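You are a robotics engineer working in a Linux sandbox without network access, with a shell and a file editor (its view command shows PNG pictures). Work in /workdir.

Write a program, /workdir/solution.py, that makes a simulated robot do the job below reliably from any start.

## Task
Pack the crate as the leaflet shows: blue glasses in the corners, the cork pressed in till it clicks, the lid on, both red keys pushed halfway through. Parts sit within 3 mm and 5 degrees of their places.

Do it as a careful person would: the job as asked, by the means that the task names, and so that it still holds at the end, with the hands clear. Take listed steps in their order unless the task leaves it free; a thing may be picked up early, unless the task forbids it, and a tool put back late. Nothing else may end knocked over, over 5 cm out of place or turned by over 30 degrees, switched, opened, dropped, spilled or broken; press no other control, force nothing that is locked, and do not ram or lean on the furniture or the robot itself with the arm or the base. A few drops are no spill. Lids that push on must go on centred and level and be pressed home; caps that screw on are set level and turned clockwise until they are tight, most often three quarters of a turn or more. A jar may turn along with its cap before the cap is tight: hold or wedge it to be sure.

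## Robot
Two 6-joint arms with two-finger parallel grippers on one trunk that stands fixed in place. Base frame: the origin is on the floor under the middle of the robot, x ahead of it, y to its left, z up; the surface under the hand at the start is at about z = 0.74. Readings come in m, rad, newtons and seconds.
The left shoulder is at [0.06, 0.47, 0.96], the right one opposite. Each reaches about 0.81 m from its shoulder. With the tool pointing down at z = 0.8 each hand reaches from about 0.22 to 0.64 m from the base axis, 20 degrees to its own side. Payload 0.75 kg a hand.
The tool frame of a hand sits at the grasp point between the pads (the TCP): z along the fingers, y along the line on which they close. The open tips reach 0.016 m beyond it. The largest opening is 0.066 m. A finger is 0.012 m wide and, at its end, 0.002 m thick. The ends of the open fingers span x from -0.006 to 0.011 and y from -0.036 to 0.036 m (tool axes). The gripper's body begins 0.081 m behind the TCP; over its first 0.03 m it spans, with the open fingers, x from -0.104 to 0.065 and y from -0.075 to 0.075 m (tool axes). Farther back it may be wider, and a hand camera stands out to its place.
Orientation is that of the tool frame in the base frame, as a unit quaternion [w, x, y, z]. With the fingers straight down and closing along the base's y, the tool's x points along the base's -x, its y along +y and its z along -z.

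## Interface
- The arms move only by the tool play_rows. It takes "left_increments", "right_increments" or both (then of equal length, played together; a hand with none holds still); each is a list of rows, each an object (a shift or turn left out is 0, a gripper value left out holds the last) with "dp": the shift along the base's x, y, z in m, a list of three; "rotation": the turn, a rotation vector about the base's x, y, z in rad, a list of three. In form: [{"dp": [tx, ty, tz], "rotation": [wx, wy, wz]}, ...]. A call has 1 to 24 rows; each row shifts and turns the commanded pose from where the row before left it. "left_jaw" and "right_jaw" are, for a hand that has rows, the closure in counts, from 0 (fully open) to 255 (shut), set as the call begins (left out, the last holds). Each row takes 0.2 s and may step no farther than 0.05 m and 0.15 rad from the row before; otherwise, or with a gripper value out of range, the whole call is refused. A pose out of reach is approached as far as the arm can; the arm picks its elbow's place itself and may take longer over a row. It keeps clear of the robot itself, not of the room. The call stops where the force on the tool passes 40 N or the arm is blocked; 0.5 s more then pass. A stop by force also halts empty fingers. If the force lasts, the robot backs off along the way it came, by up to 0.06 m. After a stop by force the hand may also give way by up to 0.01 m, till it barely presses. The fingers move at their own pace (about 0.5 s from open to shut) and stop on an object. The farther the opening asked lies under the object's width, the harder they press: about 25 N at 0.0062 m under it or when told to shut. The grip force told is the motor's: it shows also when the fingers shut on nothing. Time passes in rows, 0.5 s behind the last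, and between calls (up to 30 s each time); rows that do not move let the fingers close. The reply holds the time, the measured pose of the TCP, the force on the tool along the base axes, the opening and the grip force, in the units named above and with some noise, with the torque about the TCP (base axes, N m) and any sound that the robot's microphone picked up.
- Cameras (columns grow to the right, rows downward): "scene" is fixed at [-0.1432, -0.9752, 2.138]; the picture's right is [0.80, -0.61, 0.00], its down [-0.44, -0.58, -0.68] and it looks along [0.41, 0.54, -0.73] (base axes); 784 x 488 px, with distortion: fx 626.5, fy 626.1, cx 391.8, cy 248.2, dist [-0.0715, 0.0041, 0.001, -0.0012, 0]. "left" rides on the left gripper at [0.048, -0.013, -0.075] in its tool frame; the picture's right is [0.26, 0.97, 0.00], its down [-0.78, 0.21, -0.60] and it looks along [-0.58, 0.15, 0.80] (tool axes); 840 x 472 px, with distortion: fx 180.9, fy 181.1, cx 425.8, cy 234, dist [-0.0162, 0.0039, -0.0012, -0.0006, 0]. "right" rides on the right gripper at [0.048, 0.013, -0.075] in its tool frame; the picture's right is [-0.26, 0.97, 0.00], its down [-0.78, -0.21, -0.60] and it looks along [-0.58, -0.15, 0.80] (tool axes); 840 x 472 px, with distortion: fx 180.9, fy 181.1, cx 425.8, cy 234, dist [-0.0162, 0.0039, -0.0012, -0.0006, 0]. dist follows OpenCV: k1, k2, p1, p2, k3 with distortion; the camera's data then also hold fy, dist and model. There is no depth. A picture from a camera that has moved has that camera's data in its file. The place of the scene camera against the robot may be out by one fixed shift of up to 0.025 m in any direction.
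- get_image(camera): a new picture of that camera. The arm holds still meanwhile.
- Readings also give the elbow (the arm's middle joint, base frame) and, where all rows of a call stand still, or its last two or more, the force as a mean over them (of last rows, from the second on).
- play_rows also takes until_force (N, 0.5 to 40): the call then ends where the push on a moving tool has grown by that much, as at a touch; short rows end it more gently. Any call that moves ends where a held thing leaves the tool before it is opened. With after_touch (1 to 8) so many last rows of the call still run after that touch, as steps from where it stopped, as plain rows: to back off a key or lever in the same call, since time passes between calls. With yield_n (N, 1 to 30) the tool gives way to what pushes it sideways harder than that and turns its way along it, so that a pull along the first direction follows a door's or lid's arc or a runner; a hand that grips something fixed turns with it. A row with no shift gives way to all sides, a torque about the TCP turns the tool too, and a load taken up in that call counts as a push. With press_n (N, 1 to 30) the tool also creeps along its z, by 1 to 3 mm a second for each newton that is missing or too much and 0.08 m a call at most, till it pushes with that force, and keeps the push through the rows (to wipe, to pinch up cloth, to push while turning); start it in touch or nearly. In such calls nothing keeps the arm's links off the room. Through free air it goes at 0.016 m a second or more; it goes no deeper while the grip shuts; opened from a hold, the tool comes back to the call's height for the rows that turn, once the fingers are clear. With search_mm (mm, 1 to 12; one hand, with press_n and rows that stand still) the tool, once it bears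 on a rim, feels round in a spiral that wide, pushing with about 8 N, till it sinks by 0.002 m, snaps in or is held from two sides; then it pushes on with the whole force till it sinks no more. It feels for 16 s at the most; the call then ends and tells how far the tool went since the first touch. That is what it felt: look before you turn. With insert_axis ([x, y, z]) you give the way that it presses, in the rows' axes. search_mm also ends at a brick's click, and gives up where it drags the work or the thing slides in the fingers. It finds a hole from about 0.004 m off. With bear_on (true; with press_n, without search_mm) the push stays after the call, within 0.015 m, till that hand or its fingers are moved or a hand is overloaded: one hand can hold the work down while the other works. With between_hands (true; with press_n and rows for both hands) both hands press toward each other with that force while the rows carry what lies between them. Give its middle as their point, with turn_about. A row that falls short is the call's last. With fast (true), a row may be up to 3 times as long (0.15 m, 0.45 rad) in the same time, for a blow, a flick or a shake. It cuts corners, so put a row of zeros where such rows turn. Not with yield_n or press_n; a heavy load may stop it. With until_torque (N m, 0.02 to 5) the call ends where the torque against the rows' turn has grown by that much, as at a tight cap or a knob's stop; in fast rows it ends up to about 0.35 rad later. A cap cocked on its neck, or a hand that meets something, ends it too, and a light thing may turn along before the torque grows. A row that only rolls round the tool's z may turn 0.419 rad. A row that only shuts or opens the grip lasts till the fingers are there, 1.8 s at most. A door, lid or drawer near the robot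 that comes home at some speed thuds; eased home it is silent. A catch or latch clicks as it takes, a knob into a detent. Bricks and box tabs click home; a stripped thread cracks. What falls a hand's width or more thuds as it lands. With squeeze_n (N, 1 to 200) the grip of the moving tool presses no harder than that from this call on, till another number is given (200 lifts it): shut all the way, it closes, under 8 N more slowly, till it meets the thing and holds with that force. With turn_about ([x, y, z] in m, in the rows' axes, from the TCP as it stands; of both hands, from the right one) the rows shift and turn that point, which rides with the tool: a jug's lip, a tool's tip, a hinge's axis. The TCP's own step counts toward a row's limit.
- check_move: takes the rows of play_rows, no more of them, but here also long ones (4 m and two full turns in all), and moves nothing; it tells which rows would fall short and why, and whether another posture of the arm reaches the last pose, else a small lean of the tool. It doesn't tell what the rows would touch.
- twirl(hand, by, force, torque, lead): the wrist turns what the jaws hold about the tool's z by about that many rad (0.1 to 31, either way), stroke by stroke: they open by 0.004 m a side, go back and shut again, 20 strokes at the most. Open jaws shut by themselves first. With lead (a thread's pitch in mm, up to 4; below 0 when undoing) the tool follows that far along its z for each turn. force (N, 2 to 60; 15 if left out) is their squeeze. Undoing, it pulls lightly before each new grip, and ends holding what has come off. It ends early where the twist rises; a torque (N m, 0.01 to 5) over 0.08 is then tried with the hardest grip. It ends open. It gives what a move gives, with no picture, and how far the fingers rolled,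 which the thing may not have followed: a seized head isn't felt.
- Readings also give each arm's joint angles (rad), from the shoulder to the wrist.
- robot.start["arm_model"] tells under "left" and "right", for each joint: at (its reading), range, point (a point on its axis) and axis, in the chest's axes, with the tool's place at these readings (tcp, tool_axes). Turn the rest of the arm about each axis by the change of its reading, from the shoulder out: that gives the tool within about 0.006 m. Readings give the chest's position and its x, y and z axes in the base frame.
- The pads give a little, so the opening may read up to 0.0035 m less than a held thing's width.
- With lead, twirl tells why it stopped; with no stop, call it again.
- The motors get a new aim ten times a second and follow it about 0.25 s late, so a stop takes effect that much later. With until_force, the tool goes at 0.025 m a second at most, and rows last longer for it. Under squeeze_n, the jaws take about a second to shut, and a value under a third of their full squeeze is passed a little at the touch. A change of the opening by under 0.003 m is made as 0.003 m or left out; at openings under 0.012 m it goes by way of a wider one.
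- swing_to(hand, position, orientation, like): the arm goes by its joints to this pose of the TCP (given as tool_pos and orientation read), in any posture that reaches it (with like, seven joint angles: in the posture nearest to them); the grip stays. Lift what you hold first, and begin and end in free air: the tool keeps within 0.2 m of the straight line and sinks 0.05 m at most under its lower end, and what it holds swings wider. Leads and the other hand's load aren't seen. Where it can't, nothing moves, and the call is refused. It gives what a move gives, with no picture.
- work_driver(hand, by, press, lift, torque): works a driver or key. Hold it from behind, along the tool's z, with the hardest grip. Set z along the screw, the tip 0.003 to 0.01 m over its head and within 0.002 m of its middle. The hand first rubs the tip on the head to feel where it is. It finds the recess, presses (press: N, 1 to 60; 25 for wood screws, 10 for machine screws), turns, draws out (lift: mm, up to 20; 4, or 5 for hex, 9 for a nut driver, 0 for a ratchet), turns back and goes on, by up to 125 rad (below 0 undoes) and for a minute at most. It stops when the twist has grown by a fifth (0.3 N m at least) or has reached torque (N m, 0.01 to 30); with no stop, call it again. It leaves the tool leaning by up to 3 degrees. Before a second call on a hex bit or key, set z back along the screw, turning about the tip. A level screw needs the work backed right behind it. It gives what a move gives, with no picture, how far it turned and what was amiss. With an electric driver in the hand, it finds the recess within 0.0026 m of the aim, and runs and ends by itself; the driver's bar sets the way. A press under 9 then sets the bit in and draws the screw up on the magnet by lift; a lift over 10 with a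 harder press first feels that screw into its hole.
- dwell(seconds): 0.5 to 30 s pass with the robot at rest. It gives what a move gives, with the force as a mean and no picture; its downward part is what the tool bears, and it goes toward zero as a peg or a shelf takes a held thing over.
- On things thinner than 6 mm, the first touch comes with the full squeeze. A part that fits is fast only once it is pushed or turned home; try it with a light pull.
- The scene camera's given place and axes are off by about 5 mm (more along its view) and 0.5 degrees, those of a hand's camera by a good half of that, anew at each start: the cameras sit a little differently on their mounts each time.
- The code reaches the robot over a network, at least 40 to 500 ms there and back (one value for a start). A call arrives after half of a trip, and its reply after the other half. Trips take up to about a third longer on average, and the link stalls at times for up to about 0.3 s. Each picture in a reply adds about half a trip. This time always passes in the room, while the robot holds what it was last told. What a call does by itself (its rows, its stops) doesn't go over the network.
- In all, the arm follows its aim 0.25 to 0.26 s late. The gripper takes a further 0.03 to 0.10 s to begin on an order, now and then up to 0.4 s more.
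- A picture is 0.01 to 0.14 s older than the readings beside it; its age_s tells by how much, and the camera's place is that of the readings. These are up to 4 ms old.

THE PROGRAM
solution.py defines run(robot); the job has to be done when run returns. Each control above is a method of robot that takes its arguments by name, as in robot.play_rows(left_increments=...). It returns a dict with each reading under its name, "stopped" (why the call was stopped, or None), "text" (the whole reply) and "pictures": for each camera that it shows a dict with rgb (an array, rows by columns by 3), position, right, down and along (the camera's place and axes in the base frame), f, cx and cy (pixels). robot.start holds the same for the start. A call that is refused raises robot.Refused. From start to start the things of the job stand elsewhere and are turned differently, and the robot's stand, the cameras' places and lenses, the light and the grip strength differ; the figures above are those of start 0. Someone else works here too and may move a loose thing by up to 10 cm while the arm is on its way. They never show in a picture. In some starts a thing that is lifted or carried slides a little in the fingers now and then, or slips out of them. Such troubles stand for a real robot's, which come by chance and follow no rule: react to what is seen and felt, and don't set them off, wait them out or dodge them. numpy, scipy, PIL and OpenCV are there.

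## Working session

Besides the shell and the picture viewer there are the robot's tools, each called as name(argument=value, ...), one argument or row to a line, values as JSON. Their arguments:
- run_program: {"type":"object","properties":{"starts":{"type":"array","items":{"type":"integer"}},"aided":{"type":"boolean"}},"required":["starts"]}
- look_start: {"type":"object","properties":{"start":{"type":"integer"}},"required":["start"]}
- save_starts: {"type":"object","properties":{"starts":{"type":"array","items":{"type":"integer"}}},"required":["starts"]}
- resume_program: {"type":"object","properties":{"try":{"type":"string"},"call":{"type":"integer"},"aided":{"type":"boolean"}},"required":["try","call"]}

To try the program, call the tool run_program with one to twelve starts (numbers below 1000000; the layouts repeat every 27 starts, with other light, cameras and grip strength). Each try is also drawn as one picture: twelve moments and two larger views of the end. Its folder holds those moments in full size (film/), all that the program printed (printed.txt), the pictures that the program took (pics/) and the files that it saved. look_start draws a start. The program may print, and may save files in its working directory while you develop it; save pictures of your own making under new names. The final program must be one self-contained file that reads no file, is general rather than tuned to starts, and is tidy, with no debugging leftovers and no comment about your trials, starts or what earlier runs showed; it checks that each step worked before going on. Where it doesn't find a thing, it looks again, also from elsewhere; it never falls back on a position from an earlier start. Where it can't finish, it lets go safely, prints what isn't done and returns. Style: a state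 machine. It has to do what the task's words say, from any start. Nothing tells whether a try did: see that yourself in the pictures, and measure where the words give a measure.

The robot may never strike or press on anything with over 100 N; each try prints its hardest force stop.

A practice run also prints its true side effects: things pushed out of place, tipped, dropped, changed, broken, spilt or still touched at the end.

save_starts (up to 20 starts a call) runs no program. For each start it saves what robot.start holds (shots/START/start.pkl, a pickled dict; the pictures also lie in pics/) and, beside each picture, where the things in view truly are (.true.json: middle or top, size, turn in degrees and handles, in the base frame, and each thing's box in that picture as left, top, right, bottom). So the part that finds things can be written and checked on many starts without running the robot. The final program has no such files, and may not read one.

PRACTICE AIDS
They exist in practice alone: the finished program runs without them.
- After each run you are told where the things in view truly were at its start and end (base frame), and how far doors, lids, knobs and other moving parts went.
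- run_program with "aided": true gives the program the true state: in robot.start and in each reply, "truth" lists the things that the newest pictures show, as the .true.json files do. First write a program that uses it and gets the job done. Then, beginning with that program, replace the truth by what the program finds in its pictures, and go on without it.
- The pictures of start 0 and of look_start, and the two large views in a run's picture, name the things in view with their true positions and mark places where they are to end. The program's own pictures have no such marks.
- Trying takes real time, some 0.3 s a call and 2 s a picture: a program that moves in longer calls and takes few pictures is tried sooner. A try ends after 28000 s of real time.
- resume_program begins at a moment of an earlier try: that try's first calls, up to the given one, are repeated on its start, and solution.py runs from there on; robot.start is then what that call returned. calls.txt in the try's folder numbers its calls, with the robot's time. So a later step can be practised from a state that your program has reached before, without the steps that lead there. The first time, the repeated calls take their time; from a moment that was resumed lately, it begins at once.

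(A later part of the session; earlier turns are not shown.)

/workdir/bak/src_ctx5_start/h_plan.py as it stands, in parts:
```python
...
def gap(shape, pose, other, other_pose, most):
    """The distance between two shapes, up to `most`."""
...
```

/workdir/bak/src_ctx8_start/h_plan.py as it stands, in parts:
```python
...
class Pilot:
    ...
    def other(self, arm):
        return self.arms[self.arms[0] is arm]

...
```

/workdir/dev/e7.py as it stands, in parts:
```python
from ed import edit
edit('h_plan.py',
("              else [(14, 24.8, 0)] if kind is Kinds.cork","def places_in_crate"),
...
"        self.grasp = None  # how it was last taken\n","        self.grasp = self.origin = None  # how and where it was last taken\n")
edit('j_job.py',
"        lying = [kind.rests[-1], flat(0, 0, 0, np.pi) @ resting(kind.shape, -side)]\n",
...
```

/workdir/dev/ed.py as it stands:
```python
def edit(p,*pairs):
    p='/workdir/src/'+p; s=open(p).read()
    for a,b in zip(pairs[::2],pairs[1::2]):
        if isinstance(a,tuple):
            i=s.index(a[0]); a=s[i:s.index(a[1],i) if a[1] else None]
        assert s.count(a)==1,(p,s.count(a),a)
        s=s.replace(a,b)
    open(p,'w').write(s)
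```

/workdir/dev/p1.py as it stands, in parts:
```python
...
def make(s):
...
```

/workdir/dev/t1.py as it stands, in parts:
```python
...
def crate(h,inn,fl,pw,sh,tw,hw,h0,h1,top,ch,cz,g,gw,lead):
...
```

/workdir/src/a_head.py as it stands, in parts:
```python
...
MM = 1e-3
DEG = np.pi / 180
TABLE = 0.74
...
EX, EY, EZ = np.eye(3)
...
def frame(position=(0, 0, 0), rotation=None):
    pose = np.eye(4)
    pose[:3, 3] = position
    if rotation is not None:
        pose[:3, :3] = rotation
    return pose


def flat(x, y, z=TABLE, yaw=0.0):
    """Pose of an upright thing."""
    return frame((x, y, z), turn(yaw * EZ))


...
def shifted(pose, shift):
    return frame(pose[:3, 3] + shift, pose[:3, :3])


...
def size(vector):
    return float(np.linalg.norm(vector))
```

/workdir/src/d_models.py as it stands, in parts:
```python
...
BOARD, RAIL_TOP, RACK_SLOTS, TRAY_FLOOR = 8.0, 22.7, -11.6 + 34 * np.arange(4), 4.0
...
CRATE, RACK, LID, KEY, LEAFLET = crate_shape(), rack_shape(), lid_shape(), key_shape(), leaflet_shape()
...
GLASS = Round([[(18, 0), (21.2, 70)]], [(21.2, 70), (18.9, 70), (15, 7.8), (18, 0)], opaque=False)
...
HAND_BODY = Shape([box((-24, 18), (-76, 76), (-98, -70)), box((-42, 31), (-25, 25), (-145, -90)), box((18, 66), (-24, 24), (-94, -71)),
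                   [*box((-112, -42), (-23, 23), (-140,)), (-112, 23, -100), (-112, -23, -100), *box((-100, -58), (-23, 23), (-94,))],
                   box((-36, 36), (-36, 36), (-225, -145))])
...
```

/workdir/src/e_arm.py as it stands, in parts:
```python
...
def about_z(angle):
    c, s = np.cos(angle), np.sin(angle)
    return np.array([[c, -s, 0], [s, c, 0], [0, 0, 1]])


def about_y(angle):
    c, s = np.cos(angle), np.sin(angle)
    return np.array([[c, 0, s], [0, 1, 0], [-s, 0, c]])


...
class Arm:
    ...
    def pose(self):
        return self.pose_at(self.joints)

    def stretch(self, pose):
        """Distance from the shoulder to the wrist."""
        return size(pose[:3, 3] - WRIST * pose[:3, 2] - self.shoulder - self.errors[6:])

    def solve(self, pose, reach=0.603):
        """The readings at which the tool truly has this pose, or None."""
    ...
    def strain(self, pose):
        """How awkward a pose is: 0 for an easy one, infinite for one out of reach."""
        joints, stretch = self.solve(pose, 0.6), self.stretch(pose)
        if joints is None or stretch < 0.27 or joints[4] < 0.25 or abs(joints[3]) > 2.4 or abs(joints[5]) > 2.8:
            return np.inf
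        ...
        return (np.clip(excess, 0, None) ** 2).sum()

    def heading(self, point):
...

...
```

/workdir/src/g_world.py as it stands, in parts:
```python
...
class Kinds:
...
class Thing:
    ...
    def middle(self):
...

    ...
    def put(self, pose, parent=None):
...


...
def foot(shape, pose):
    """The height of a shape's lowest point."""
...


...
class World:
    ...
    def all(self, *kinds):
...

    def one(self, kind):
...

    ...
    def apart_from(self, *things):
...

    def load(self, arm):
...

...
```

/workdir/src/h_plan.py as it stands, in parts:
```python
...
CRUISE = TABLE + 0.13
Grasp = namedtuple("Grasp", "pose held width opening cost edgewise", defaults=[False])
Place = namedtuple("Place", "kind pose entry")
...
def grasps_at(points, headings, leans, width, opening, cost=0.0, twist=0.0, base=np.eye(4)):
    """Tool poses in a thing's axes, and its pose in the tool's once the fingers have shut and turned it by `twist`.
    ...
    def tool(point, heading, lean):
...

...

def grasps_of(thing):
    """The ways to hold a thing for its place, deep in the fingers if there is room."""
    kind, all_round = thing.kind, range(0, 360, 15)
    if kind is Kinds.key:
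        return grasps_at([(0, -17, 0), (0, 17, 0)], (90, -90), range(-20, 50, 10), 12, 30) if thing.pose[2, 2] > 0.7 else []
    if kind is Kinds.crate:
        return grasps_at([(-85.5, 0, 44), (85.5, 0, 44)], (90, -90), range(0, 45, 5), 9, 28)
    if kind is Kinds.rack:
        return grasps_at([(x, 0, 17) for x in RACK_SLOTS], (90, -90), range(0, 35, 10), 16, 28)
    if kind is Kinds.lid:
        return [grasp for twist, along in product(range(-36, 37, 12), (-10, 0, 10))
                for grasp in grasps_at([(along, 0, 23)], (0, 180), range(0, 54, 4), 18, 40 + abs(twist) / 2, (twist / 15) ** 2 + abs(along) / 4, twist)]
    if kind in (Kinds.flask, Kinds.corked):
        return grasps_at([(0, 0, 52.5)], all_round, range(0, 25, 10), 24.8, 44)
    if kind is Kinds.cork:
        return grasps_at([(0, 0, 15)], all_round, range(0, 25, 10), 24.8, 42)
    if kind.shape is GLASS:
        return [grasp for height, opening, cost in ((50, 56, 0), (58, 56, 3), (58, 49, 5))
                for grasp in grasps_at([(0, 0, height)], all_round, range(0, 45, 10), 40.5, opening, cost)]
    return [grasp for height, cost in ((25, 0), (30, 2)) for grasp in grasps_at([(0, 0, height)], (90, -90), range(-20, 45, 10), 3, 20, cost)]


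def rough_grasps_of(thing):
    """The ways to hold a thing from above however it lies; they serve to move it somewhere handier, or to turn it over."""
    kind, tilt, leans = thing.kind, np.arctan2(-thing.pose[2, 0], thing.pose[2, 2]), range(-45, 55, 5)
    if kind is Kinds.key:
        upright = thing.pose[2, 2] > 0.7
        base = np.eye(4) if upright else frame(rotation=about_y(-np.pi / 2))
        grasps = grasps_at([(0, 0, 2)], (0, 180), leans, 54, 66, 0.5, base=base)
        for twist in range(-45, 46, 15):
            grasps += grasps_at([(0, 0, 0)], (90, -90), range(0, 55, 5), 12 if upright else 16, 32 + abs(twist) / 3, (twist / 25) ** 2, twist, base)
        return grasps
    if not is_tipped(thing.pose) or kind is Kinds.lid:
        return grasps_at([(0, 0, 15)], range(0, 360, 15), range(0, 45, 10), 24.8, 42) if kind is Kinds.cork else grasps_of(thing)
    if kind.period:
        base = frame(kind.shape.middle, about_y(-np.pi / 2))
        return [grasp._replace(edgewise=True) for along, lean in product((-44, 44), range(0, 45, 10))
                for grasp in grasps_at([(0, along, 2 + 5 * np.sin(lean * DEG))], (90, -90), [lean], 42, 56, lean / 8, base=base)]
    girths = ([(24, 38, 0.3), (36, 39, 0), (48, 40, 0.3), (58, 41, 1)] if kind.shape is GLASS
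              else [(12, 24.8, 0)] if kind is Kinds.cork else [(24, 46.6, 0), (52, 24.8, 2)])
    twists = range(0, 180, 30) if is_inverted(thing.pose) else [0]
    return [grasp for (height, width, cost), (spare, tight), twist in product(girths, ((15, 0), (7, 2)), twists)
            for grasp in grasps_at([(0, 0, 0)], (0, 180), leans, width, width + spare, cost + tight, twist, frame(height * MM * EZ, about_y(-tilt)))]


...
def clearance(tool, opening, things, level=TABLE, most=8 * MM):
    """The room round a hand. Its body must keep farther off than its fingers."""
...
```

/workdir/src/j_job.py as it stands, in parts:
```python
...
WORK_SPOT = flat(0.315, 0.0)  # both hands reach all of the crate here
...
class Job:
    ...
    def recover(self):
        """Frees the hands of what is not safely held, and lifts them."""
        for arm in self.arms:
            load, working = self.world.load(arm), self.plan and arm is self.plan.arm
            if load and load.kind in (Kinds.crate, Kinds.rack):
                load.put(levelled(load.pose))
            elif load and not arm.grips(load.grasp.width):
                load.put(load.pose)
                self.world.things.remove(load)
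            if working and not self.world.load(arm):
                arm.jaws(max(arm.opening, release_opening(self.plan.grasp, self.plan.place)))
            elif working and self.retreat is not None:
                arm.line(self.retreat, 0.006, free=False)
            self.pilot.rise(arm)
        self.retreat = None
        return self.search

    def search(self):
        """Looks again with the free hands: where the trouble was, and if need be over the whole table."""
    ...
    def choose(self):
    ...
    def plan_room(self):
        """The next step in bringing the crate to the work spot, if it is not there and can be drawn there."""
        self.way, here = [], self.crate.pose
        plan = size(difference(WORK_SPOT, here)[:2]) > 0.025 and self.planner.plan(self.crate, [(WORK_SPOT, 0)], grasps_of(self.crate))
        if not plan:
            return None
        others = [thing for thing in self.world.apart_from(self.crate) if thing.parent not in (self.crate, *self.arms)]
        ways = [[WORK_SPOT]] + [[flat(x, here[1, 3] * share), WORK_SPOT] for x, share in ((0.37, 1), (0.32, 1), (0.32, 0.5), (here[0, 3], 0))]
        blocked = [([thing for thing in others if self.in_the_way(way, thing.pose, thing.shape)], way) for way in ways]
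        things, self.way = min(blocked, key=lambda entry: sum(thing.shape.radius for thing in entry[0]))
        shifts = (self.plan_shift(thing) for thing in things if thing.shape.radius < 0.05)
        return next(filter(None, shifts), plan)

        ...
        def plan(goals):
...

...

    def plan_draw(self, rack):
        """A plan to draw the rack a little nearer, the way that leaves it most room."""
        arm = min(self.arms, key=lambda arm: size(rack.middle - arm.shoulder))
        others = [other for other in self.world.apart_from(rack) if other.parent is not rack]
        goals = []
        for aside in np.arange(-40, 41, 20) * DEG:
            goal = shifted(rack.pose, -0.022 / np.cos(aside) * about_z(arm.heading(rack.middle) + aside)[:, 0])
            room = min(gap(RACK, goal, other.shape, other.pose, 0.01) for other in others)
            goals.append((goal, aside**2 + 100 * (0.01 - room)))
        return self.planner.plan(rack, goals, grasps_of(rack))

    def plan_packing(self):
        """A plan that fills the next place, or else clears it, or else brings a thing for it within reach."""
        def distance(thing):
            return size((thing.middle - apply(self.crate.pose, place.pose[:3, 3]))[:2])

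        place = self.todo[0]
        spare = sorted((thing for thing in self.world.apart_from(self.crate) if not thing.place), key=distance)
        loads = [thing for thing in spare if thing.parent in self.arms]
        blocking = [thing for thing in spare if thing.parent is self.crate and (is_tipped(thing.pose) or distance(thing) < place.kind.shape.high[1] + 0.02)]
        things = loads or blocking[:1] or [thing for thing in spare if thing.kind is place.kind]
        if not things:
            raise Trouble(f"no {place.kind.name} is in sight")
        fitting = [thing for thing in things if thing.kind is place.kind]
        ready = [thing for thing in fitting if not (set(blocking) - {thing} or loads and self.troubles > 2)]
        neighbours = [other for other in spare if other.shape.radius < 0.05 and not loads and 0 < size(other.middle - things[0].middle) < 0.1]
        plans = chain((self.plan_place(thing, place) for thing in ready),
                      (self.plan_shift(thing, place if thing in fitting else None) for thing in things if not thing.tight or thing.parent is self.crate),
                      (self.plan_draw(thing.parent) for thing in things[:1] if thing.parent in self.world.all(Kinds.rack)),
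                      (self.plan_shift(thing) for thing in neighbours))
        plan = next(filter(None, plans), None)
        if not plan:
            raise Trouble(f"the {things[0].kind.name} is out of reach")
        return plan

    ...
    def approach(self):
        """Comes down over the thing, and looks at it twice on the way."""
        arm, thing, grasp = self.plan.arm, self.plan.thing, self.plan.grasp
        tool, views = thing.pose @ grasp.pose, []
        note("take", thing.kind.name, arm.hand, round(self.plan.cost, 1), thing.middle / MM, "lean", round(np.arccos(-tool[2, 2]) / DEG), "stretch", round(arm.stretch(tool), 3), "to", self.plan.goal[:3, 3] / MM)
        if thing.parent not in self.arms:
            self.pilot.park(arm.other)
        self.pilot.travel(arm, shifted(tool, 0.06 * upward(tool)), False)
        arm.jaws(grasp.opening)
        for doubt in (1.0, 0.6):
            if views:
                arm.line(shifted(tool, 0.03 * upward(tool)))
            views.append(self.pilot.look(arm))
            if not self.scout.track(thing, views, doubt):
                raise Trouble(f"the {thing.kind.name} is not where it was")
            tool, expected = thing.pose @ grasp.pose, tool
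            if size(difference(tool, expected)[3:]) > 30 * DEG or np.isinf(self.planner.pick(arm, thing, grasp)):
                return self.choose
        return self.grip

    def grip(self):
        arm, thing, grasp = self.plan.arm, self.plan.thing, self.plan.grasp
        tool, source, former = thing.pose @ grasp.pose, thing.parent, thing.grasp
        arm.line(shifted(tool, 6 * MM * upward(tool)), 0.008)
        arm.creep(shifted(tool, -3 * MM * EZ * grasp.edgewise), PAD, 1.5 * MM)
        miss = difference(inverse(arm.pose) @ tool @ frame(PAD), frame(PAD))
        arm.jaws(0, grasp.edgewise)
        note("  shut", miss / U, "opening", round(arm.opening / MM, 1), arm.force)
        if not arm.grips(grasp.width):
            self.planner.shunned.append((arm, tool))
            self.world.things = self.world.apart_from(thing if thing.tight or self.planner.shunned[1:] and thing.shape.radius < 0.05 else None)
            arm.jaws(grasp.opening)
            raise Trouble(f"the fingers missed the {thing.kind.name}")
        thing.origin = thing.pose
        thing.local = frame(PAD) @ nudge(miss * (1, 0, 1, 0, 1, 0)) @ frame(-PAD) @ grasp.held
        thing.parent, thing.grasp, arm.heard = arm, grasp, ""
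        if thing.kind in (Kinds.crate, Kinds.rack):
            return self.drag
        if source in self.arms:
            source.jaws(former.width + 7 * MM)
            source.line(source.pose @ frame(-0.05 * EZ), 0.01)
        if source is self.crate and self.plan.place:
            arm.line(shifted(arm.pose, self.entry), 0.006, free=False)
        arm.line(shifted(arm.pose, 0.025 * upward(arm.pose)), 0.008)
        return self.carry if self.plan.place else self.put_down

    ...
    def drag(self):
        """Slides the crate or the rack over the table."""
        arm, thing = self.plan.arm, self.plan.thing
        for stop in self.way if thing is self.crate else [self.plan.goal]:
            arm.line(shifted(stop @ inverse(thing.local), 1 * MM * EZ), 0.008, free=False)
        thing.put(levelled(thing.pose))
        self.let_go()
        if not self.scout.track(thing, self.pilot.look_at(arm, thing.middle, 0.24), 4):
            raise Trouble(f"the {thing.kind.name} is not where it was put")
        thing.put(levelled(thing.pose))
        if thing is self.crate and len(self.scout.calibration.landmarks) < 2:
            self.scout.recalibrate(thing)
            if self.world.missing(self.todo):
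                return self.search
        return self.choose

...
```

```bash
cd /workdir/dev && cat > e91.py <<'EOF'
from ed import edit
edit('h_plan.py',
'''"pose held width opening cost edgewise", defaults=[False])''','''"pose held width opening cost edgewise sliding", defaults=[False, False])''',
'''    if kind is Kinds.crate:
        return grasps_at([(-85.5, 0, 44), (85.5, 0, 44)], (90, -90), range(0, 45, 5), 9, 28)
    if kind is Kinds.rack:
        return grasps_at([(x, 0, 17) for x in RACK_SLOTS], (90, -90), range(0, 35, 10), 16, 28)
    if kind is Kinds.lid:
        return [grasp for twist, along in product(range(-36, 37, 12), (-10, 0, 10))
                for grasp in grasps_at([(along, 0, 23)], (0, 180), range(0, 54, 4), 18, 40 + abs(twist) / 2, (twist / 15) ** 2 + abs(along) / 4, twist)]
''','''    if kind is Kinds.lid:
        return handle_grasps((-10, 0, 10), 23, range(0, 54, 4))
''',
'''def grasps_of(thing):''','''def handle_grasps(alongs, height, leans):
    """Grasps of the lid's handle; the fingers may turn the lid as they shut."""
    return [grasp for twist, along in product(range(-36, 37, 12), alongs)
            for grasp in grasps_at([(along, 0, height)], (0, 180), leans, 18, 40 + abs(twist) / 2, (twist / 15) ** 2 + min(abs(along), 15) / 4, twist)]


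def sliding_grasps_of(thing):
    """The ways to hold the crate, the rack or the lid to slide it over the table."""
    grasps = {Kinds.crate: grasps_at([(-85.5, 0, 44), (85.5, 0, 44)], (90, -90), range(0, 45, 5), 9, 28),
              Kinds.rack: grasps_at([(x, 0, 17) for x in RACK_SLOTS], (90, -90), range(0, 35, 10), 16, 28),
              Kinds.lid: handle_grasps((-38, -24, 24, 38), 26, range(30, 64, 4))}
    return [grasp._replace(sliding=True) for grasp in grasps[thing.kind]]


def grasps_of(thing):''')
edit('j_job.py',
'''if load and load.kind in (Kinds.crate, Kinds.rack):''','''if load and load.grasp.sliding:''',
'''[(WORK_SPOT, 0)], grasps_of(self.crate))''','''[(WORK_SPOT, 0)], sliding_grasps_of(self.crate))''',
('    def plan_draw(self, rack):','    def plan_packing(self):'),
'''    def plan_draw(self, thing, step):
        """A plan to draw the rack or the lid a step nearer, the way that leaves it most room."""
        arm = min(self.arms, key=lambda arm: size(thing.middle - arm.shoulder))
        others = [other for other in self.world.apart_from(thing) if other.parent is not thing]
        goals = []
        for aside, yaw in product(np.arange(-40, 41, 20) * DEG, np.arange(-24, 25, 12) * DEG if thing.kind is Kinds.lid else [0]):
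            goal = shifted(thing.pose @ flat(0, 0, 0, yaw), -step / np.cos(aside) * about_z(arm.heading(thing.middle) + aside)[:, 0])
            room = min(gap(thing.shape, goal, other.shape, other.pose, 0.01) for other in others)
            goals.append((goal, aside**2 + yaw**2 + 300 * (0.01 - room)))
        return self.planner.plan(thing, goals, sliding_grasps_of(thing))

''',
'''(self.plan_draw(thing.parent) for thing in things[:1] if thing.parent in self.world.all(Kinds.rack)),''',
'''(self.plan_draw(thing.parent, 0.022) for thing in things[:1] if thing.parent in self.world.all(Kinds.rack)),
                      (self.plan_draw(thing, 0.04) for thing in things if thing.kind is Kinds.lid and not thing.parent),''',
'''        if thing.kind in (Kinds.crate, Kinds.rack):
            return self.drag''','''        if grasp.sliding:
            return self.drag''',
'''"""Slides the crate or the rack over the table."""''','''"""Slides a thing over the table."""''',
'''round(np.arccos(-tool[2, 2]) / DEG), "stretch"''','''round(np.arccos(min(-tool[2, 2], 1)) / DEG), "stretch"''')
EOF
python e91.py && cat > p2.py <<'EOF'
"""what is moved by 10 cm just before it is taken: can it still be packed?  python p2.py kind dist layouts..."""
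from p1 import *
def advance(job,out=None):
    job.choose(); p=job.plan; tool=p.thing.pose@p.grasp.pose
    if out is not None: out.append('%s%s%s:%.0f/%d'%('' if p.place else '~' if p.grasp.sliding else '*',p.thing.kind.name.split()[-1][:3],p.arm.hand[0].upper(),p.cost,np.arccos(min(-tool[2,2],1))/DEG))
    goal=p.goal
    if goal[2,2]<-.7: goal=goal@frame(rotation=about_y(np.pi))
    p.thing.put(goal,job.crate if p.place else None)
    if p.place: p.thing.place=job.todo.pop(0); job.moves=0
def snap(job): return [(t,t.local.copy(),t.parent,t.place) for t in job.world.things],list(job.todo)
def back(job,s):
    for t,l,p,pl in s[0]: t.local,t.parent,t.place=l.copy(),p,pl
    job.todo=list(s[1]); job.moves=0
name,dist=sys.argv[1],float(sys.argv[2]); kind=getattr(Kinds,name)
for s in map(int,sys.argv[3:]):
    job=make(s); W=job.world; t0=time.time()
    while job.todo[0].kind is not kind: advance(job)
    S=snap(job); n=sum(p.kind is kind for p in job.todo); res=[]
    movers=[t for t in W.all(kind) if not t.place]
    if kind.shape is GLASS: groups=[[t for t in W.all(Kinds.blue,Kinds.orange,Kinds.tray) if not t.place]]
    elif name.startswith('slots'): groups=[W.all(Kinds.rack)]
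    else: groups=[[t] for t in movers]
    for g in groups:
      for a in range(0,360,45):
        back(job,S); d=dist*about_z(a*DEG)[:,0]
        for t in g: t.put(shifted(t.pose,d),t.parent)
        if any(gap(t.shape,t.pose,o.shape,o.pose,2*MM)<1*MM for t in g for o in W.things if o not in g and o.parent not in g and t.parent is not o): continue
        out=[]; where=g[0].middle[:2]
        try:
            for _ in range(14):
                if not any(p.kind is kind for p in job.todo): break
                advance(job,out)
            else: out.append('LOOP')
        except Trouble as e: out.append('TROUBLE')
        if len(out)>n+(name=='key') or out[-1] in('TROUBLE','LOOP'): res.append('[%d (%.2f %.2f) %s]'%(a,*where,' '.join(out)))
    print(s,'%.0fs'%(time.time()-t0),*res,flush=True)
EOF
(timeout 550 python p2.py lid 0.1 0 2 4 6 8 10 12 14 > /tmp/a.txt 2>&1 &) ; timeout 550 python p2.py lid 0.1 16 18 20 21 22 23 25 26; cat /tmp/a.txt
```

```text
16 6s [315 (0.79 -0.25) ~lidR:9/50 lidR:5/48]
18 7s [0 (0.83 -0.26) TROUBLE] [45 (0.80 -0.19) TROUBLE] [315 (0.80 -0.33) ~lidR:9/42 lidR:4/44]
20 6s [0 (0.82 -0.29) TROUBLE] [45 (0.79 -0.22) ~lidR:13/58 lidR:7/51]
21 6s [0 (0.83 -0.23) TROUBLE] [315 (0.80 -0.30) ~lidR:9/50 lidR:5/44]
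22 6s [0 (0.82 -0.23) TROUBLE]
23 6s [315 (0.78 -0.22) ~lidR:10/45 lidR:5/44]
25 6s [0 (0.80 -0.20) TROUBLE]
26 6s
0 6s [0 (0.83 -0.24) TROUBLE] [315 (0.80 -0.31) ~lidR:9/45 lidR:4/40]
2 6s [0 (0.80 -0.23) ~lidR:12/54 lidR:9/51]
4 6s [0 (0.82 -0.21) TROUBLE] [315 (0.79 -0.28) ~lidR:9/45 lidR:5/44]
6 7s [0 (0.86 -0.27) TROUBLE] [45 (0.83 -0.20) TROUBLE] [315 (0.83 -0.34) TROUBLE]
8 6s [0 (0.81 -0.23) TROUBLE]
10 6s [0 (0.86 -0.31) TROUBLE] [45 (0.83 -0.24) TROUBLE] [315 (0.83 -0.38) ~lidR:12/54 lidR:9/51]
12 6s [315 (0.80 -0.24) TROUBLE]
14 6s [0 (0.81 -0.23) TROUBLE]
```

```bash
cd /workdir/dev && cat > p3.py <<'EOF'
from p1 import *
job=make(25); W=job.world; lid=W.one(Kinds.lid); arm=job.arms[1]
for t in W.things:
    if t.kind in (Kinds.blue,Kinds.orange): t.put(flat(0,2))
job.crate.put(WORK_SPOT)
for dx in (.1,.12,.14):
  lid.put(flat(.705+dx,-.205,yaw=2*DEG)); print(lid.middle)
  for along,h,lean,tw in product((-38,-44),(26,29),(50,54,58,62),(24,)):
    g=grasps_at([(along,0,h)],(0,),[lean],18,40+tw/2,0,tw)[0]; tool=lid.pose@g.pose; j=arm.solve(tool,.606)
    print(along,h,lean,tw,'stretch %.3f'%arm.stretch(tool),'j4',j is not None and j[3:5],'strain %.1f'%arm.strain(tool),'%.1f'%arm.strain(shifted(tool,.03*EZ)),'gap %.1f'%(gap(HAND_BODY,tool,LID,lid.pose,.02)/MM),'foot %.1f'%((foot(HAND_BODY,tool)-TABLE)/MM),'clear %.1f'%(clearance(tool,g.opening,W.apart_from(lid))/MM))
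EOF
python p3.py
```

```text
[ 0.8  -0.2   0.76]
-38 26 50 24 stretch 0.599 j4 False strain inf inf gap 20.0 foot 32.6 clear 8.0
-38 26 54 24 stretch 0.591 j4 False strain inf 3.2 gap 20.0 foot 25.4 clear 8.0
-38 26 58 24 stretch 0.584 j4 False strain inf inf gap 20.0 foot 18.3 clear 8.0
-38 26 62 24 stretch 0.578 j4 False strain inf inf gap 20.0 foot 11.1 clear 1.1
-38 29 50 24 stretch 0.599 j4 False strain inf inf gap 20.0 foot 35.6 clear 8.0
-38 29 54 24 stretch 0.591 j4 False strain inf 3.2 gap 20.0 foot 28.4 clear 8.0
-38 29 58 24 stretch 0.584 j4 False strain inf inf gap 20.0 foot 21.3 clear 8.0
-38 29 62 24 stretch 0.578 j4 False strain inf inf gap 20.0 foot 14.1 clear 4.1
-44 26 50 24 stretch 0.593 j4 False strain inf 2.9 gap 20.0 foot 32.6 clear 8.0
-44 26 54 24 stretch 0.585 j4 False strain inf 3.0 gap 20.0 foot 25.4 clear 8.0
-44 26 58 24 stretch 0.578 j4 False strain inf inf gap 20.0 foot 18.3 clear 8.0
-44 26 62 24 stretch 0.573 j4 False strain inf inf gap 20.0 foot 11.1 clear 1.1
-44 29 50 24 stretch 0.593 j4 False strain inf 2.8 gap 20.0 foot 35.6 clear 8.0
-44 29 54 24 stretch 0.585 j4 False strain inf 3.0 gap 20.0 foot 28.4 clear 8.0
-44 29 58 24 stretch 0.578 j4 [0.7  0.16] strain inf inf gap 20.0 foot 21.3 clear 8.0
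-44 29 62 24 stretch 0.572 j4 False strain inf inf gap 20.0 foot 14.1 clear 4.1
[ 0.82 -0.2   0.76]
-38 26 50 24 stretch 0.618 j4 False strain inf inf gap 20.0 foot 32.6 clear 8.0
-38 26 54 24 stretch 0.610 j4 False strain inf inf gap 20.0 foot 25.4 clear 8.0
-38 26 58 24 stretch 0.603 j4 False strain inf inf gap 20.0 foot 18.3 clear 8.0
-38 26 62 24 stretch 0.597 j4 False strain inf inf gap 20.0 foot 11.1 clear 1.1
-38 29 50 24 stretch 0.618 j4 False strain inf inf gap 20.0 foot 35.6 clear 8.0
-38 29 54 24 stretch 0.609 j4 False strain inf inf gap 20.0 foot 28.4 clear 8.0
-38 29 58 24 stretch 0.602 j4 False strain inf inf gap 20.0 foot 21.3 clear 8.0
-38 29 62 24 stretch 0.597 j4 False strain inf inf gap 20.0 foot 14.1 clear 4.1
-44 26 50 24 stretch 0.612 j4 False strain inf inf gap 20.0 foot 32.6 clear 8.0
-44 26 54 24 stretch 0.604 j4 False strain inf inf gap 20.0 foot 25.4 clear 8.0
-44 26 58 24 stretch 0.597 j4 False strain inf inf gap 20.0 foot 18.3 clear 8.0
-44 26 62 24 stretch 0.591 j4 False strain inf inf gap 20.0 foot 11.1 clear 1.1
-44 29 50 24 stretch 0.612 j4 False strain inf inf gap 20.0 foot 35.6 clear 8.0
-44 29 54 24 stretch 0.604 j4 False strain inf inf gap 20.0 foot 28.4 clear 8.0
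-44 29 58 24 stretch 0.597 j4 False strain inf inf gap 20.0 foot 21.3 clear 8.0
-44 29 62 24 stretch 0.591 j4 False strain inf inf gap 20.0 foot 14.1 clear 4.1
[ 0.84 -0.2   0.76]
-38 26 50 24 stretch 0.637 j4 False strain inf inf gap 20.0 foot 32.6 clear 8.0
-38 26 54 24 stretch 0.629 j4 False strain inf inf gap 20.0 foot 25.4 clear 8.0
-38 26 58 24 stretch 0.622 j4 False strain inf inf gap 20.0 foot 18.3 clear 8.0
-38 26 62 24 stretch 0.616 j4 False strain inf inf gap 20.0 foot 11.1 clear 1.1
-38 29 50 24 stretch 0.637 j4 False strain inf inf gap 20.0 foot 35.6 clear 8.0
-38 29 54 24 stretch 0.628 j4 False strain inf inf gap 20.0 foot 28.4 clear 8.0
-38 29 58 24 stretch 0.621 j4 False strain inf inf gap 20.0 foot 21.3 clear 8.0
-38 29 62 24 stretch 0.615 j4 False strain inf inf gap 20.0 foot 14.1 clear 4.1
-44 26 50 24 stretch 0.631 j4 False strain inf inf gap 20.0 foot 32.6 clear 8.0
-44 26 54 24 stretch 0.623 j4 False strain inf inf gap 20.0 foot 25.4 clear 8.0
-44 26 58 24 stretch 0.616 j4 False strain inf inf gap 20.0 foot 18.3 clear 8.0
-44 26 62 24 stretch 0.610 j4 False strain inf inf gap 20.0 foot 11.1 clear 1.1
-44 29 50 24 stretch 0.631 j4 False strain inf inf gap 20.0 foot 35.6 clear 8.0
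-44 29 54 24 stretch 0.623 j4 False strain inf inf gap 20.0 foot 28.4 clear 8.0
-44 29 58 24 stretch 0.616 j4 False strain inf inf gap 20.0 foot 21.3 clear 8.0
-44 29 62 24 stretch 0.610 j4 False strain inf inf gap 20.0 foot 14.1 clear 4.1
```

```bash
cd /workdir/dev && (timeout 570 python p2.py key 0.085 $(seq 0 2 26) > /tmp/a.txt 2>&1 &) ; timeout 570 python p2.py flask 0.085 $(seq 0 3 26) | cut -c1-400; timeout 300 python p2.py blue 0.085 1 5 9 13 17 21 25| cut -c1-500; sleep 5; echo; cut -c1-500 /tmp/a.txt
```

```text
0 1s
3 1s
6 2s
9 1s [135 (0.23 0.40) TROUBLE]
12 1s
15 1s [180 (0.25 0.38) TROUBLE]
18 2s [135 (0.24 0.47) *corL:6/29 TROUBLE] [180 (0.22 0.41) TROUBLE]
21 1s
24 2s
1 5s
5 7s
9 5s
13 9s
17 7s
21 7s
25 5s
```

```bash
sleep 60; cut -c1-600 /tmp/a.txt; pgrep -f p2.py
```

```text
0 107s [0 (0.57 0.27) *keyL:11/35 keyL:3/9 ~racL:0/0 ~racL:0/0 ~racL:0/0 ~racL:0/0 ~racL:0/0 ~racL:0/0 ~racL:0/0 ~racL:0/0 ~racL:0/0 ~racL:1/0 ~racL:1/10 ~racL:5/20 LOOP] [45 (0.54 0.33) *keyL:11/35 keyL:3/9 ~racL:0/0 ~racL:0/0 ~racL:0/0 ~racL:0/0 ~racL:0/0 ~racL:0/0 ~racL:0/0 ~racL:0/0 ~racL:0/0 ~racL:1/0 ~racL:1/10 ~racL:5/20 LOOP]
9977
9983
```

```bash
cd /workdir/dev && pkill -f p2.py; cut -c1-300 /tmp/a.txt; cat > e92.py <<'EOF'
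from ed import edit
edit('h_plan.py',
'''    if kind in (Kinds.flask, Kinds.corked):
        return grasps_at([(0, 0, 52.5)], all_round, range(0, 25, 10), 24.8, 44)
    if kind is Kinds.cork:
        return grasps_at([(0, 0, 15)], all_round, range(0, 25, 10), 24.8, 42)
''','''    if kind in (Kinds.flask, Kinds.corked, Kinds.cork):
        return grasps_at([(0, 0, 15 if kind is Kinds.cork else 52.5)], all_round, range(0, neck_lean + 1, 10), 24.8, 43)
''',
'''def grasps_of(thing):''','''def grasps_of(thing, neck_lean=20):''',
'''        return grasps_at([(0, 0, 15)], range(0, 360, 15), range(0, 45, 10), 24.8, 42) if kind is Kinds.cork else grasps_of(thing)
''','''        return grasps_of(thing, 40)
''')
edit('j_job.py',
'''(self.plan_draw(thing.parent, 0.022) for thing in things[:1] if thing.parent in self.world.all(Kinds.rack)),
                      (self.plan_draw(thing, 0.04) for thing in things if thing.kind is Kinds.lid and not thing.parent),''',
'''(self.plan_draw(thing.parent, 0.022) for thing in far if thing.parent in self.world.all(Kinds.rack)),
                      (self.plan_draw(thing, 0.04) for thing in far if thing.kind is Kinds.lid),''',
'''        plans = chain(''','''        far = [thing for thing in things[:1] if min(size(thing.middle - arm.shoulder) for arm in self.arms) > 0.6]
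        plans = chain(''')
EOF
python e92.py; sed -i 's/for o in W.things if o not in g and o.parent not in g and t.parent is not o): continue/for o in W.things if o not in g and o.parent not in g and t.parent is not o) or name=="key" and W.under(g[0].middle): continue/' p2.py
(timeout 560 python p2.py key 0.085 $(seq 1 2 26) > /tmp/a.txt 2>&1 &) ; timeout 100 python p2.py flask 0.085 9 15 18 23 25| cut -c1-400; timeout 460 python p2.py key 0.085 $(seq 0 2 26) | cut -c1-500; cut -c1-500 /tmp/a.txt
```

```text
0 107s [0 (0.57 0.27) *keyL:11/35 keyL:3/9 ~racL:0/0 ~racL:0/0 ~racL:0/0 ~racL:0/0 ~racL:0/0 ~racL:0/0 ~racL:0/0 ~racL:0/0 ~racL:0/0 ~racL:1/0 ~racL:1/10 ~racL:5/20 LOOP] [45 (0.54 0.33) *keyL:11/35 keyL:3/9 ~racL:0/0 ~racL:0/0 ~racL:0/0 ~racL:0/0 ~racL:0/0 ~racL:0/0 ~racL:0/0 ~racL:0/0 ~racL:0/0 ~r
9 1s [135 (0.23 0.40) TROUBLE]
15 1s [180 (0.25 0.38) *flaL:9/29 flaL:0/0]
18 2s [135 (0.24 0.47) *corL:6/29 TROUBLE] [180 (0.22 0.41) TROUBLE]
23 1s [135 (0.24 0.44) *corL:6/20 TROUBLE] [180 (0.22 0.38) TROUBLE]
25 2s [135 (0.25 0.49) *corL:6/29 TROUBLE] [180 (0.22 0.43) TROUBLE] [225 (0.25 0.37) *flaL:10/29 flaL:1/0]
0 27s
2 32s
4 20s
6 19s [225 (0.21 0.14) keyL:3/9 TROUBLE]
8 12s
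10 206s [0 (0.68 0.07) keyL:5/20 TROUBLE] [315 (0.65 0.01) keyL:5/20 TROUBLE] [0 (0.73 0.36) keyL:6/29 *keyL:20/25 *keyL:9/19 keyL:4/19] [45 (0.71 0.42) keyL:3/20 *keyL:20/25 *keyL:9/19 keyL:4/19] [90 (0.65 0.45) keyL:3/20 *keyL:20/25 *keyL:9/19 keyL:4/19] [135 (0.59 0.42) keyL:4/20 *keyL:20/25 *keyL:9/19 keyL:4/19] [180 (0.56 0.36) keyL:4/9 *keyL:20/25 *keyL:9/19 keyL:4/19] [315 (0.71 0.30) keyL:5/29 *keyL:20/25 *keyL:9/19 keyL:4/19]
12 13s [315 (0.67 0.03) keyL:4/20 TROUBLE]
14 27s [270 (0.66 -0.02) keyL:4/9 TROUBLE]
16 52s [180 (0.24 0.25) *keyL:9/19 keyL:4/20 *keyL:9/35 keyL:2/9] [225 (0.27 0.19) *keyL:7/14 keyL:4/20 *keyL:9/35 keyL:2/9] [270 (0.64 -0.00) keyL:9/9 TROUBLE] [315 (0.70 0.02) keyL:9/9 TROUBLE]
18 13s [225 (0.21 0.14) keyL:3/20 TROUBLE]
20 28s [90 (0.62 -0.01) *keyL:13/0 keyL:3/20 *keyR:17/50 keyR:3/20] [270 (0.62 -0.18) *keyL:13/0 keyL:3/20 *keyR:12/20 keyR:3/20] [315 (0.68 -0.15) *keyL:13/0 keyL:3/20 *keyR:13/40 keyR:3/20]
1 23s
3 17s [315 (0.70 0.05) keyL:4/9 TROUBLE]
5 31s [315 (0.69 0.08) keyL:5/10 TROUBLE]
7 11s
9 10s
11 17s
13 39s [0 (0.75 0.08) keyL:3/20 TROUBLE] [45 (0.72 0.14) keyL:3/20 TROUBLE] [270 (0.66 -0.00) keyL:3/20 TROUBLE] [315 (0.72 0.02) keyL:3/20 TROUBLE]
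15 32s
17 226s [90 (0.39 0.34) keyL:3/9 *keyL:17/15 *keyL:9/19 keyL:4/19] [135 (0.33 0.32) keyL:4/9 *keyL:17/15 *keyL:9/19 keyL:4/19] [180 (0.30 0.26) keyL:4/9 *keyL:17/15 *keyL:9/19 keyL:4/19] [225 (0.33 0.19) keyL:4/9 *keyL:17/15 *keyL:9/19 keyL:4/19] [270 (0.39 0.17) keyL:4/9 *keyL:17/15 *keyL:9/19 keyL:4/19] [225 (0.55 0.11) keyL:3/9 *keyL:16/10 *keyL:9/19 keyL:4/19] [270 (0.61 0.09) keyL:3/9 *keyL:20/25 *keyL:9/19 keyL:4/19] [315 (0.67 0.11) keyL:3/9 *keyL:24/35 *keyL:9/19 keyL:4/19]
19 13s
21 7s
23 7s
25 7s
```

```bash
cd /workdir/dev && cat > e93.py <<'EOF'
from ed import edit
edit('h_plan.py',
'''all_round, range(0, neck_lean + 1, 10), 24.8, 43)''','''all_round, neck_leans, 24.8, 43)''',
'''def grasps_of(thing, neck_lean=20):''','''def grasps_of(thing, neck_leans=(0, 10, 20)):''',
'''        return grasps_of(thing, 40)
''','''        return grasps_of(thing, range(-40, 41, 10))
''',
'''(90, -90), range(0, 55, 5), 12 if upright''','''(90, -90), (-30, -15, *range(0, 55, 5)), 12 if upright''')
EOF
python e93.py; (timeout 300 python p2.py key 0.085 6 18 > /tmp/a.txt 2>&1 &) ; timeout 200 python p2.py flask 0.085 9 15 18 23 25| cut -c1-400;  timeout 200 python p2.py cork 0.085 0 1| cut -c1-400; sleep 20; cut -c1-500 /tmp/a.txt; cd ..; grep -n "key does not go in" -B32 runs/021_start130/log.txt | cut -c1-190
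```

```text
9 1s [135 (0.23 0.40) *flaL:8/40 flaL:1/0]
15 1s [180 (0.25 0.38) *flaL:6/29 flaL:0/0]
18 1s [135 (0.24 0.47) *flaL:9/40 flaL:2/20] [180 (0.22 0.41) *flaL:9/40 flaL:2/20]
23 1s [135 (0.24 0.44) *flaL:7/40 flaL:0/0] [180 (0.22 0.38) *flaL:7/40 flaL:0/0]
25 1s [135 (0.25 0.49) *flaL:7/40 flaL:1/0] [180 (0.22 0.43) *flaL:8/40 flaL:1/0] [225 (0.25 0.37) *flaL:6/29 flaL:1/0]
0 4s [135 (0.27 0.51) *corL:7/29 corL:1/0] [180 (0.24 0.45) *corL:8/40 corL:1/0]
1 4s [135 (0.27 0.51) *corL:8/29 corL:1/0] [180 (0.24 0.45) *corL:9/40 corL:1/0]
6 16s [225 (0.21 0.14) keyL:3/9 TROUBLE]
18 12s [225 (0.21 0.14) keyL:3/20 TROUBLE]
314- 597 150 1059   TRUE red lid key [0.0 -93.0 98.0] yaw 0.0 tilt 0 crate [1.8 -1.2 -0.0]
315- 597 150 1059 take key left 12.0 [641.6 87.8 748.3] lean 41 stretch 0.582 to [330.0 200.0 748.0]
316- 604 151 1082   track key 0.84 0.69 tint 1.0 38 [1.4 0.2 0.7] [0.5 1.9 0.0]
317- 604 151 1082 take key left 11.8 [643.0 88.0 749.0] lean 35 stretch 0.587 to [330.0 200.0 748.0]
318- 608 152 1090   track key 0.79 0.7 tint 0.92 52 [0.3 -0.4 -0.1] [0.2 -0.2 0.1]
319- 610 153 1093   track key 0.75 0.54 tint 0.78 143 [0.2 0.4 -0.8] [-0.2 0.0 -0.3]
320- 615 153 1100   shut [0.4 0.2 -0.4 -0.0 0.0 -0.5] opening 10.9 [-6.6 4.2 1.3]
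321- 624 153 1118   down [-0.5 0.6 -0.5 0.5 0.3 0.3] 10.8 [-0.8 -0.2 0.3]
322- 627 154 1122   track key 0.78 0.43 tint 1.0 94 [1.0 -0.1 -0.5] [-0.1 -0.2 -0.1]
323- 627 154 1122   TRUE red lid key [326.0 202.0 748.0] 30.0 0
324- 627 154 1122 take key left 2.1 [331.0 199.9 747.5] lean 10 stretch 0.404 to [316.9 98.3 837.0]
325- 632 155 1134   track key 0.78 0.61 tint 0.99 45 [-0.6 -0.1 0.0] [0.2 0.0 -0.1]
326- 634 156 1137   track key 0.79 0.59 tint 0.99 120 [0.6 0.3 0.4] [0.5 0.4 0.0]
327- 638 156 1143   shut [-0.0 0.1 0.8 -0.0 0.1 -0.0] opening 10.8 [-0.1 0.1 4.9]
328- 644 156 1160   watcher True [515.3 -36.0 886.4] [0.1 0.6 -0.8]
329- 646 158 1160   compare 68/78 76/166 76/29 70/238 [-0.2 -0.1 0.6 0.0 0.3 -0.1] [0.4 0.1 0.3 0.1 0.1 -0.1] [-0.8 1.0 -1.3 0.0 0.4 0.4]
330- 649 160 1162   compare 74/77 74/201 71/21 70/222 [0.1 -0.0 -0.0 -0.1 0.4 -0.1] [0.3 -0.1 0.3 0.1 0.2 -0.0] [-0.9 1.4 -1.6 0.2 0.5 0.2]
331- 652 160 1167   brink [-0.2 0.6 0.7 0.3 0.4 -0.1] [-1.2 -0.1 0.0]
332- 655 162 1169   compare 72/74 73/202 71/20 66/224 [-0.1 0.1 0.0 -0.8 -0.6 0.1] [-0.2 4.0 0.6 -0.5 0.3 0.3] [-0.6 0.4 -0.9 -0.5 0.6 0.5]
333- 655 162 1169   probe [-0.2 -9.2 6.0 -0.6 -0.8 -0.7] [1.6 -9.2 0.1]
334- 660 164 1176   compare 79/77 71/202 72/22 69/225 [0.1 -0.1 -0.2 0.5 -0.0 -0.1] [0.2 0.8 0.6 -0.4 0.2 -0.1] [-0.6 0.8 -0.9 -0.4 0.6 0.3]
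335- 663 164 1180   brink [-0.6 -0.1 0.1 0.2 0.3 0.2] [0.9 -2.2 10.3]
336- 666 166 1182   compare 74/74 69/202 67/19 67/230 [-0.1 0.1 -0.1 -1.2 -0.2 0.1] [-0.1 5.0 1.0 -0.7 0.2 0.2] [-1.0 0.7 -1.0 -0.7 0.5 0.4]
337- 666 166 1182   probe [0.1 -9.2 5.4 -0.4 -1.3 -1.1] [2.8 -8.4 -0.2]
338- 671 168 1188   compare 76/77 69/202 72/20 67/236 [0.1 -0.0 -0.0 0.2 0.0 -0.2] [0.4 0.8 1.1 -0.8 0.1 -0.1] [-0.6 0.6 -0.8 -0.8 0.4 0.4]
339- 674 168 1193   brink [-0.2 1.0 0.4 0.3 0.9 -0.0] [0.4 -1.4 4.5]
340- 677 170 1195   compare 75/73 69/202 71/17 69/234 [-0.1 0.1 0.0 -0.9 0.1 -0.0] [-0.6 4.1 1.0 -0.7 0.2 0.4] [-1.2 0.6 -1.1 -0.7 0.5 0.4]
341- 677 170 1195   probe [-0.2 -9.2 5.3 -0.6 -0.6 -0.8] [3.1 -8.7 -0.7]
342- 682 172 1201   compare 76/77 69/198 73/20 70/238 [0.1 0.0 0.1 0.3 0.3 -0.2] [0.2 1.1 1.2 -0.8 0.1 -0.1] [-1.3 0.8 -0.9 -0.7 0.4 0.4]
343- 685 172 1206   brink [-0.1 0.4 0.7 0.2 0.8 -0.1] [1.0 -1.6 2.1]
344- 688 174 1208   compare 81/71 69/202 66/16 68/234 [-0.1 0.1 -0.0 -0.8 -0.2 -0.1] [-0.5 4.8 1.0 -0.8 0.2 0.2] [-1.3 1.0 -1.1 -0.8 0.5 0.4]
345- 688 174 1208   probe [-0.4 -9.2 5.8 -0.8 -0.4 -0.7] [2.3 -9.0 -0.1]
346: 690 174 1213 trouble: the key does not go in
```

```bash
cd /workdir && sed -n '347,400p' runs/021_start130/log.txt | grep -v "compare\|track" | cut -c1-150; grep -h "probe" runs/0{19,20,21}_*/log.txt | wc -l; python - <<'EOF'
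import glob,re
for f in sorted(glob.glob('/workdir/runs/0[12][019]_*/log.txt')):
    L=open(f).read().split('\n'); key=False; out=[]
    for l in L:
        if ' take ' in l: key='take key' in l; w=l.split()
        if key and 'probe' in l:
            v=re.search(r'\[(.*?)\]',l).group(1).split(); out.append('%s(%s %s %s)'%(w[5][0],*v[:3]))
    print(f.split('/')[-2],*out)
EOF
```

```text
 702 176 1249   watcher True [513.5 -16.5 886.5] [0.1 0.6 -0.8]
 711 180 1257   brink [0.3 0.1 0.6 -0.3 0.3 0.0] [1.6 -0.4 1.1]
 714 182 1259   probe [0.7 -0.6 1.3 -1.2 -0.2 -0.5] [3.1 -3.6 -0.2]
 717 184 1262   pushed [0.5 -1.6 0.3 0.4 -0.4 -0.4] [2.3 -5.0 0.8]
 720 186 1264   pushed [0.6 -1.2 0.5 0.8 -0.1 -0.2] [2.4 -4.2 -0.9]
 720 186 1264   seated [0.6 -1.2 0.5 0.8 -0.1 -0.2] [2.4 -4.2 -0.9] 10.8
 724 188 1268   check0 key True [1.1 -1.2 0.2 0.1 0.3 -0.7]
 724 188 1268   check key True [1.1 -1.2 0.2 0.1 0.3 -0.7]
 724 188 1268   TRUE red lid key [-0.4 93.0 98.0] yaw 0.0 tilt 0 crate [3.0 -1.7 -0.2]
 726 188 1278 END cpu 90.43045412 MB 311
323
019_start54 l(0.5 1.4 0.2) l(0.6 -1.3 1.2)
019_start55 l(-0.3 -0.4 0.2) l(0.2 -9.5 5.7) l(0.1 -8.5 5.1) l(1.4 -1.0 1.6)
019_start56 l(0.6 1.4 1.3) l(0.2 0.8 1.4)
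019_start64 l(-0.7 2.8 0.9) l(1.1 -0.7 1.2)
019_start66 l(-0.6 -0.3 1.3) r(0.4 9.3 6.3) r(0.1 0.1 1.7) l(0.4 -1.3 1.5)
019_start67 l(2.6 8.7 1.1) l(-1.3 -0.7 1.1) l(-0.3 -0.9 0.9)
019_start71
019_start78 l(0.1 0.7 0.6) r(-0.4 1.8 0.3)
019_start84 l(0.5 0.0 0.9) l(1.1 -1.1 0.5)
019_start87 l(0.7 -2.6 0.1) l(0.4 -1.7 -0.1)
019_start88
020_start112 l(0.3 1.1 -0.4) l(-0.6 -3.0 0.9)
020_start113 l(-0.2 0.4 0.2) l(0.4 -0.9 0.3)
020_start116 l(-0.0 3.2 1.8) l(0.2 -0.4 0.7)
020_start117 l(1.4 -0.9 0.5) l(-1.4 -1.0 1.7)
020_start119 l(0.7 -0.9 0.4) l(0.7 -9.5 4.6) l(0.0 -1.4 0.8)
020_start122 l(-0.8 0.2 1.3) l(0.6 -2.9 1.0)
020_start123 l(0.7 1.1 1.0) l(0.5 -0.7 0.6)
020_start124 l(-0.3 -0.2 1.1) l(1.1 -1.3 0.8)
020_start126 l(-0.8 -0.7 0.4) l(-0.7 -1.3 0.4)
020_start127 l(0.6 -0.4 0.4) r(0.5 -1.6 1.2)
020_start128 l(0.9 0.6 0.3) r(0.8 -1.3 1.1)
021_start129 l(0.4 -0.6 0.4) l(0.6 -2.4 1.5)
021_start130 l(-0.7 -0.0 0.4) l(-0.2 -9.2 6.0) l(0.1 -9.2 5.4) l(-0.2 -9.2 5.3) l(-0.4 -9.2 5.8) l(0.7 -0.6 1.3)
021_start131 l(-0.1 0.9 0.2) l(-0.6 -0.2 0.6)
021_start133 l(0.5 -1.8 1.1) l(0.3 -2.2 1.2)
021_start134 l(1.0 1.0 -0.4) l(0.7 -9.2 6.4) l(0.5 -1.4 1.6)
021_start142 l(-0.0 -0.3 0.7) l(-0.4 -2.5 1.4)
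021_start156 l(0.9 -0.7 0.5) l(0.5 -0.9 1.4)
021_start157 l(0.4 -0.7 0.3) l(0.5 -2.0 0.8)
021_start158 l(-0.8 -0.2 0.6) l(1.3 -1.2 0.5)
021_start160 l(-0.7 0.7 0.4) l(0.4 -0.8 0.8)
021_start161
```

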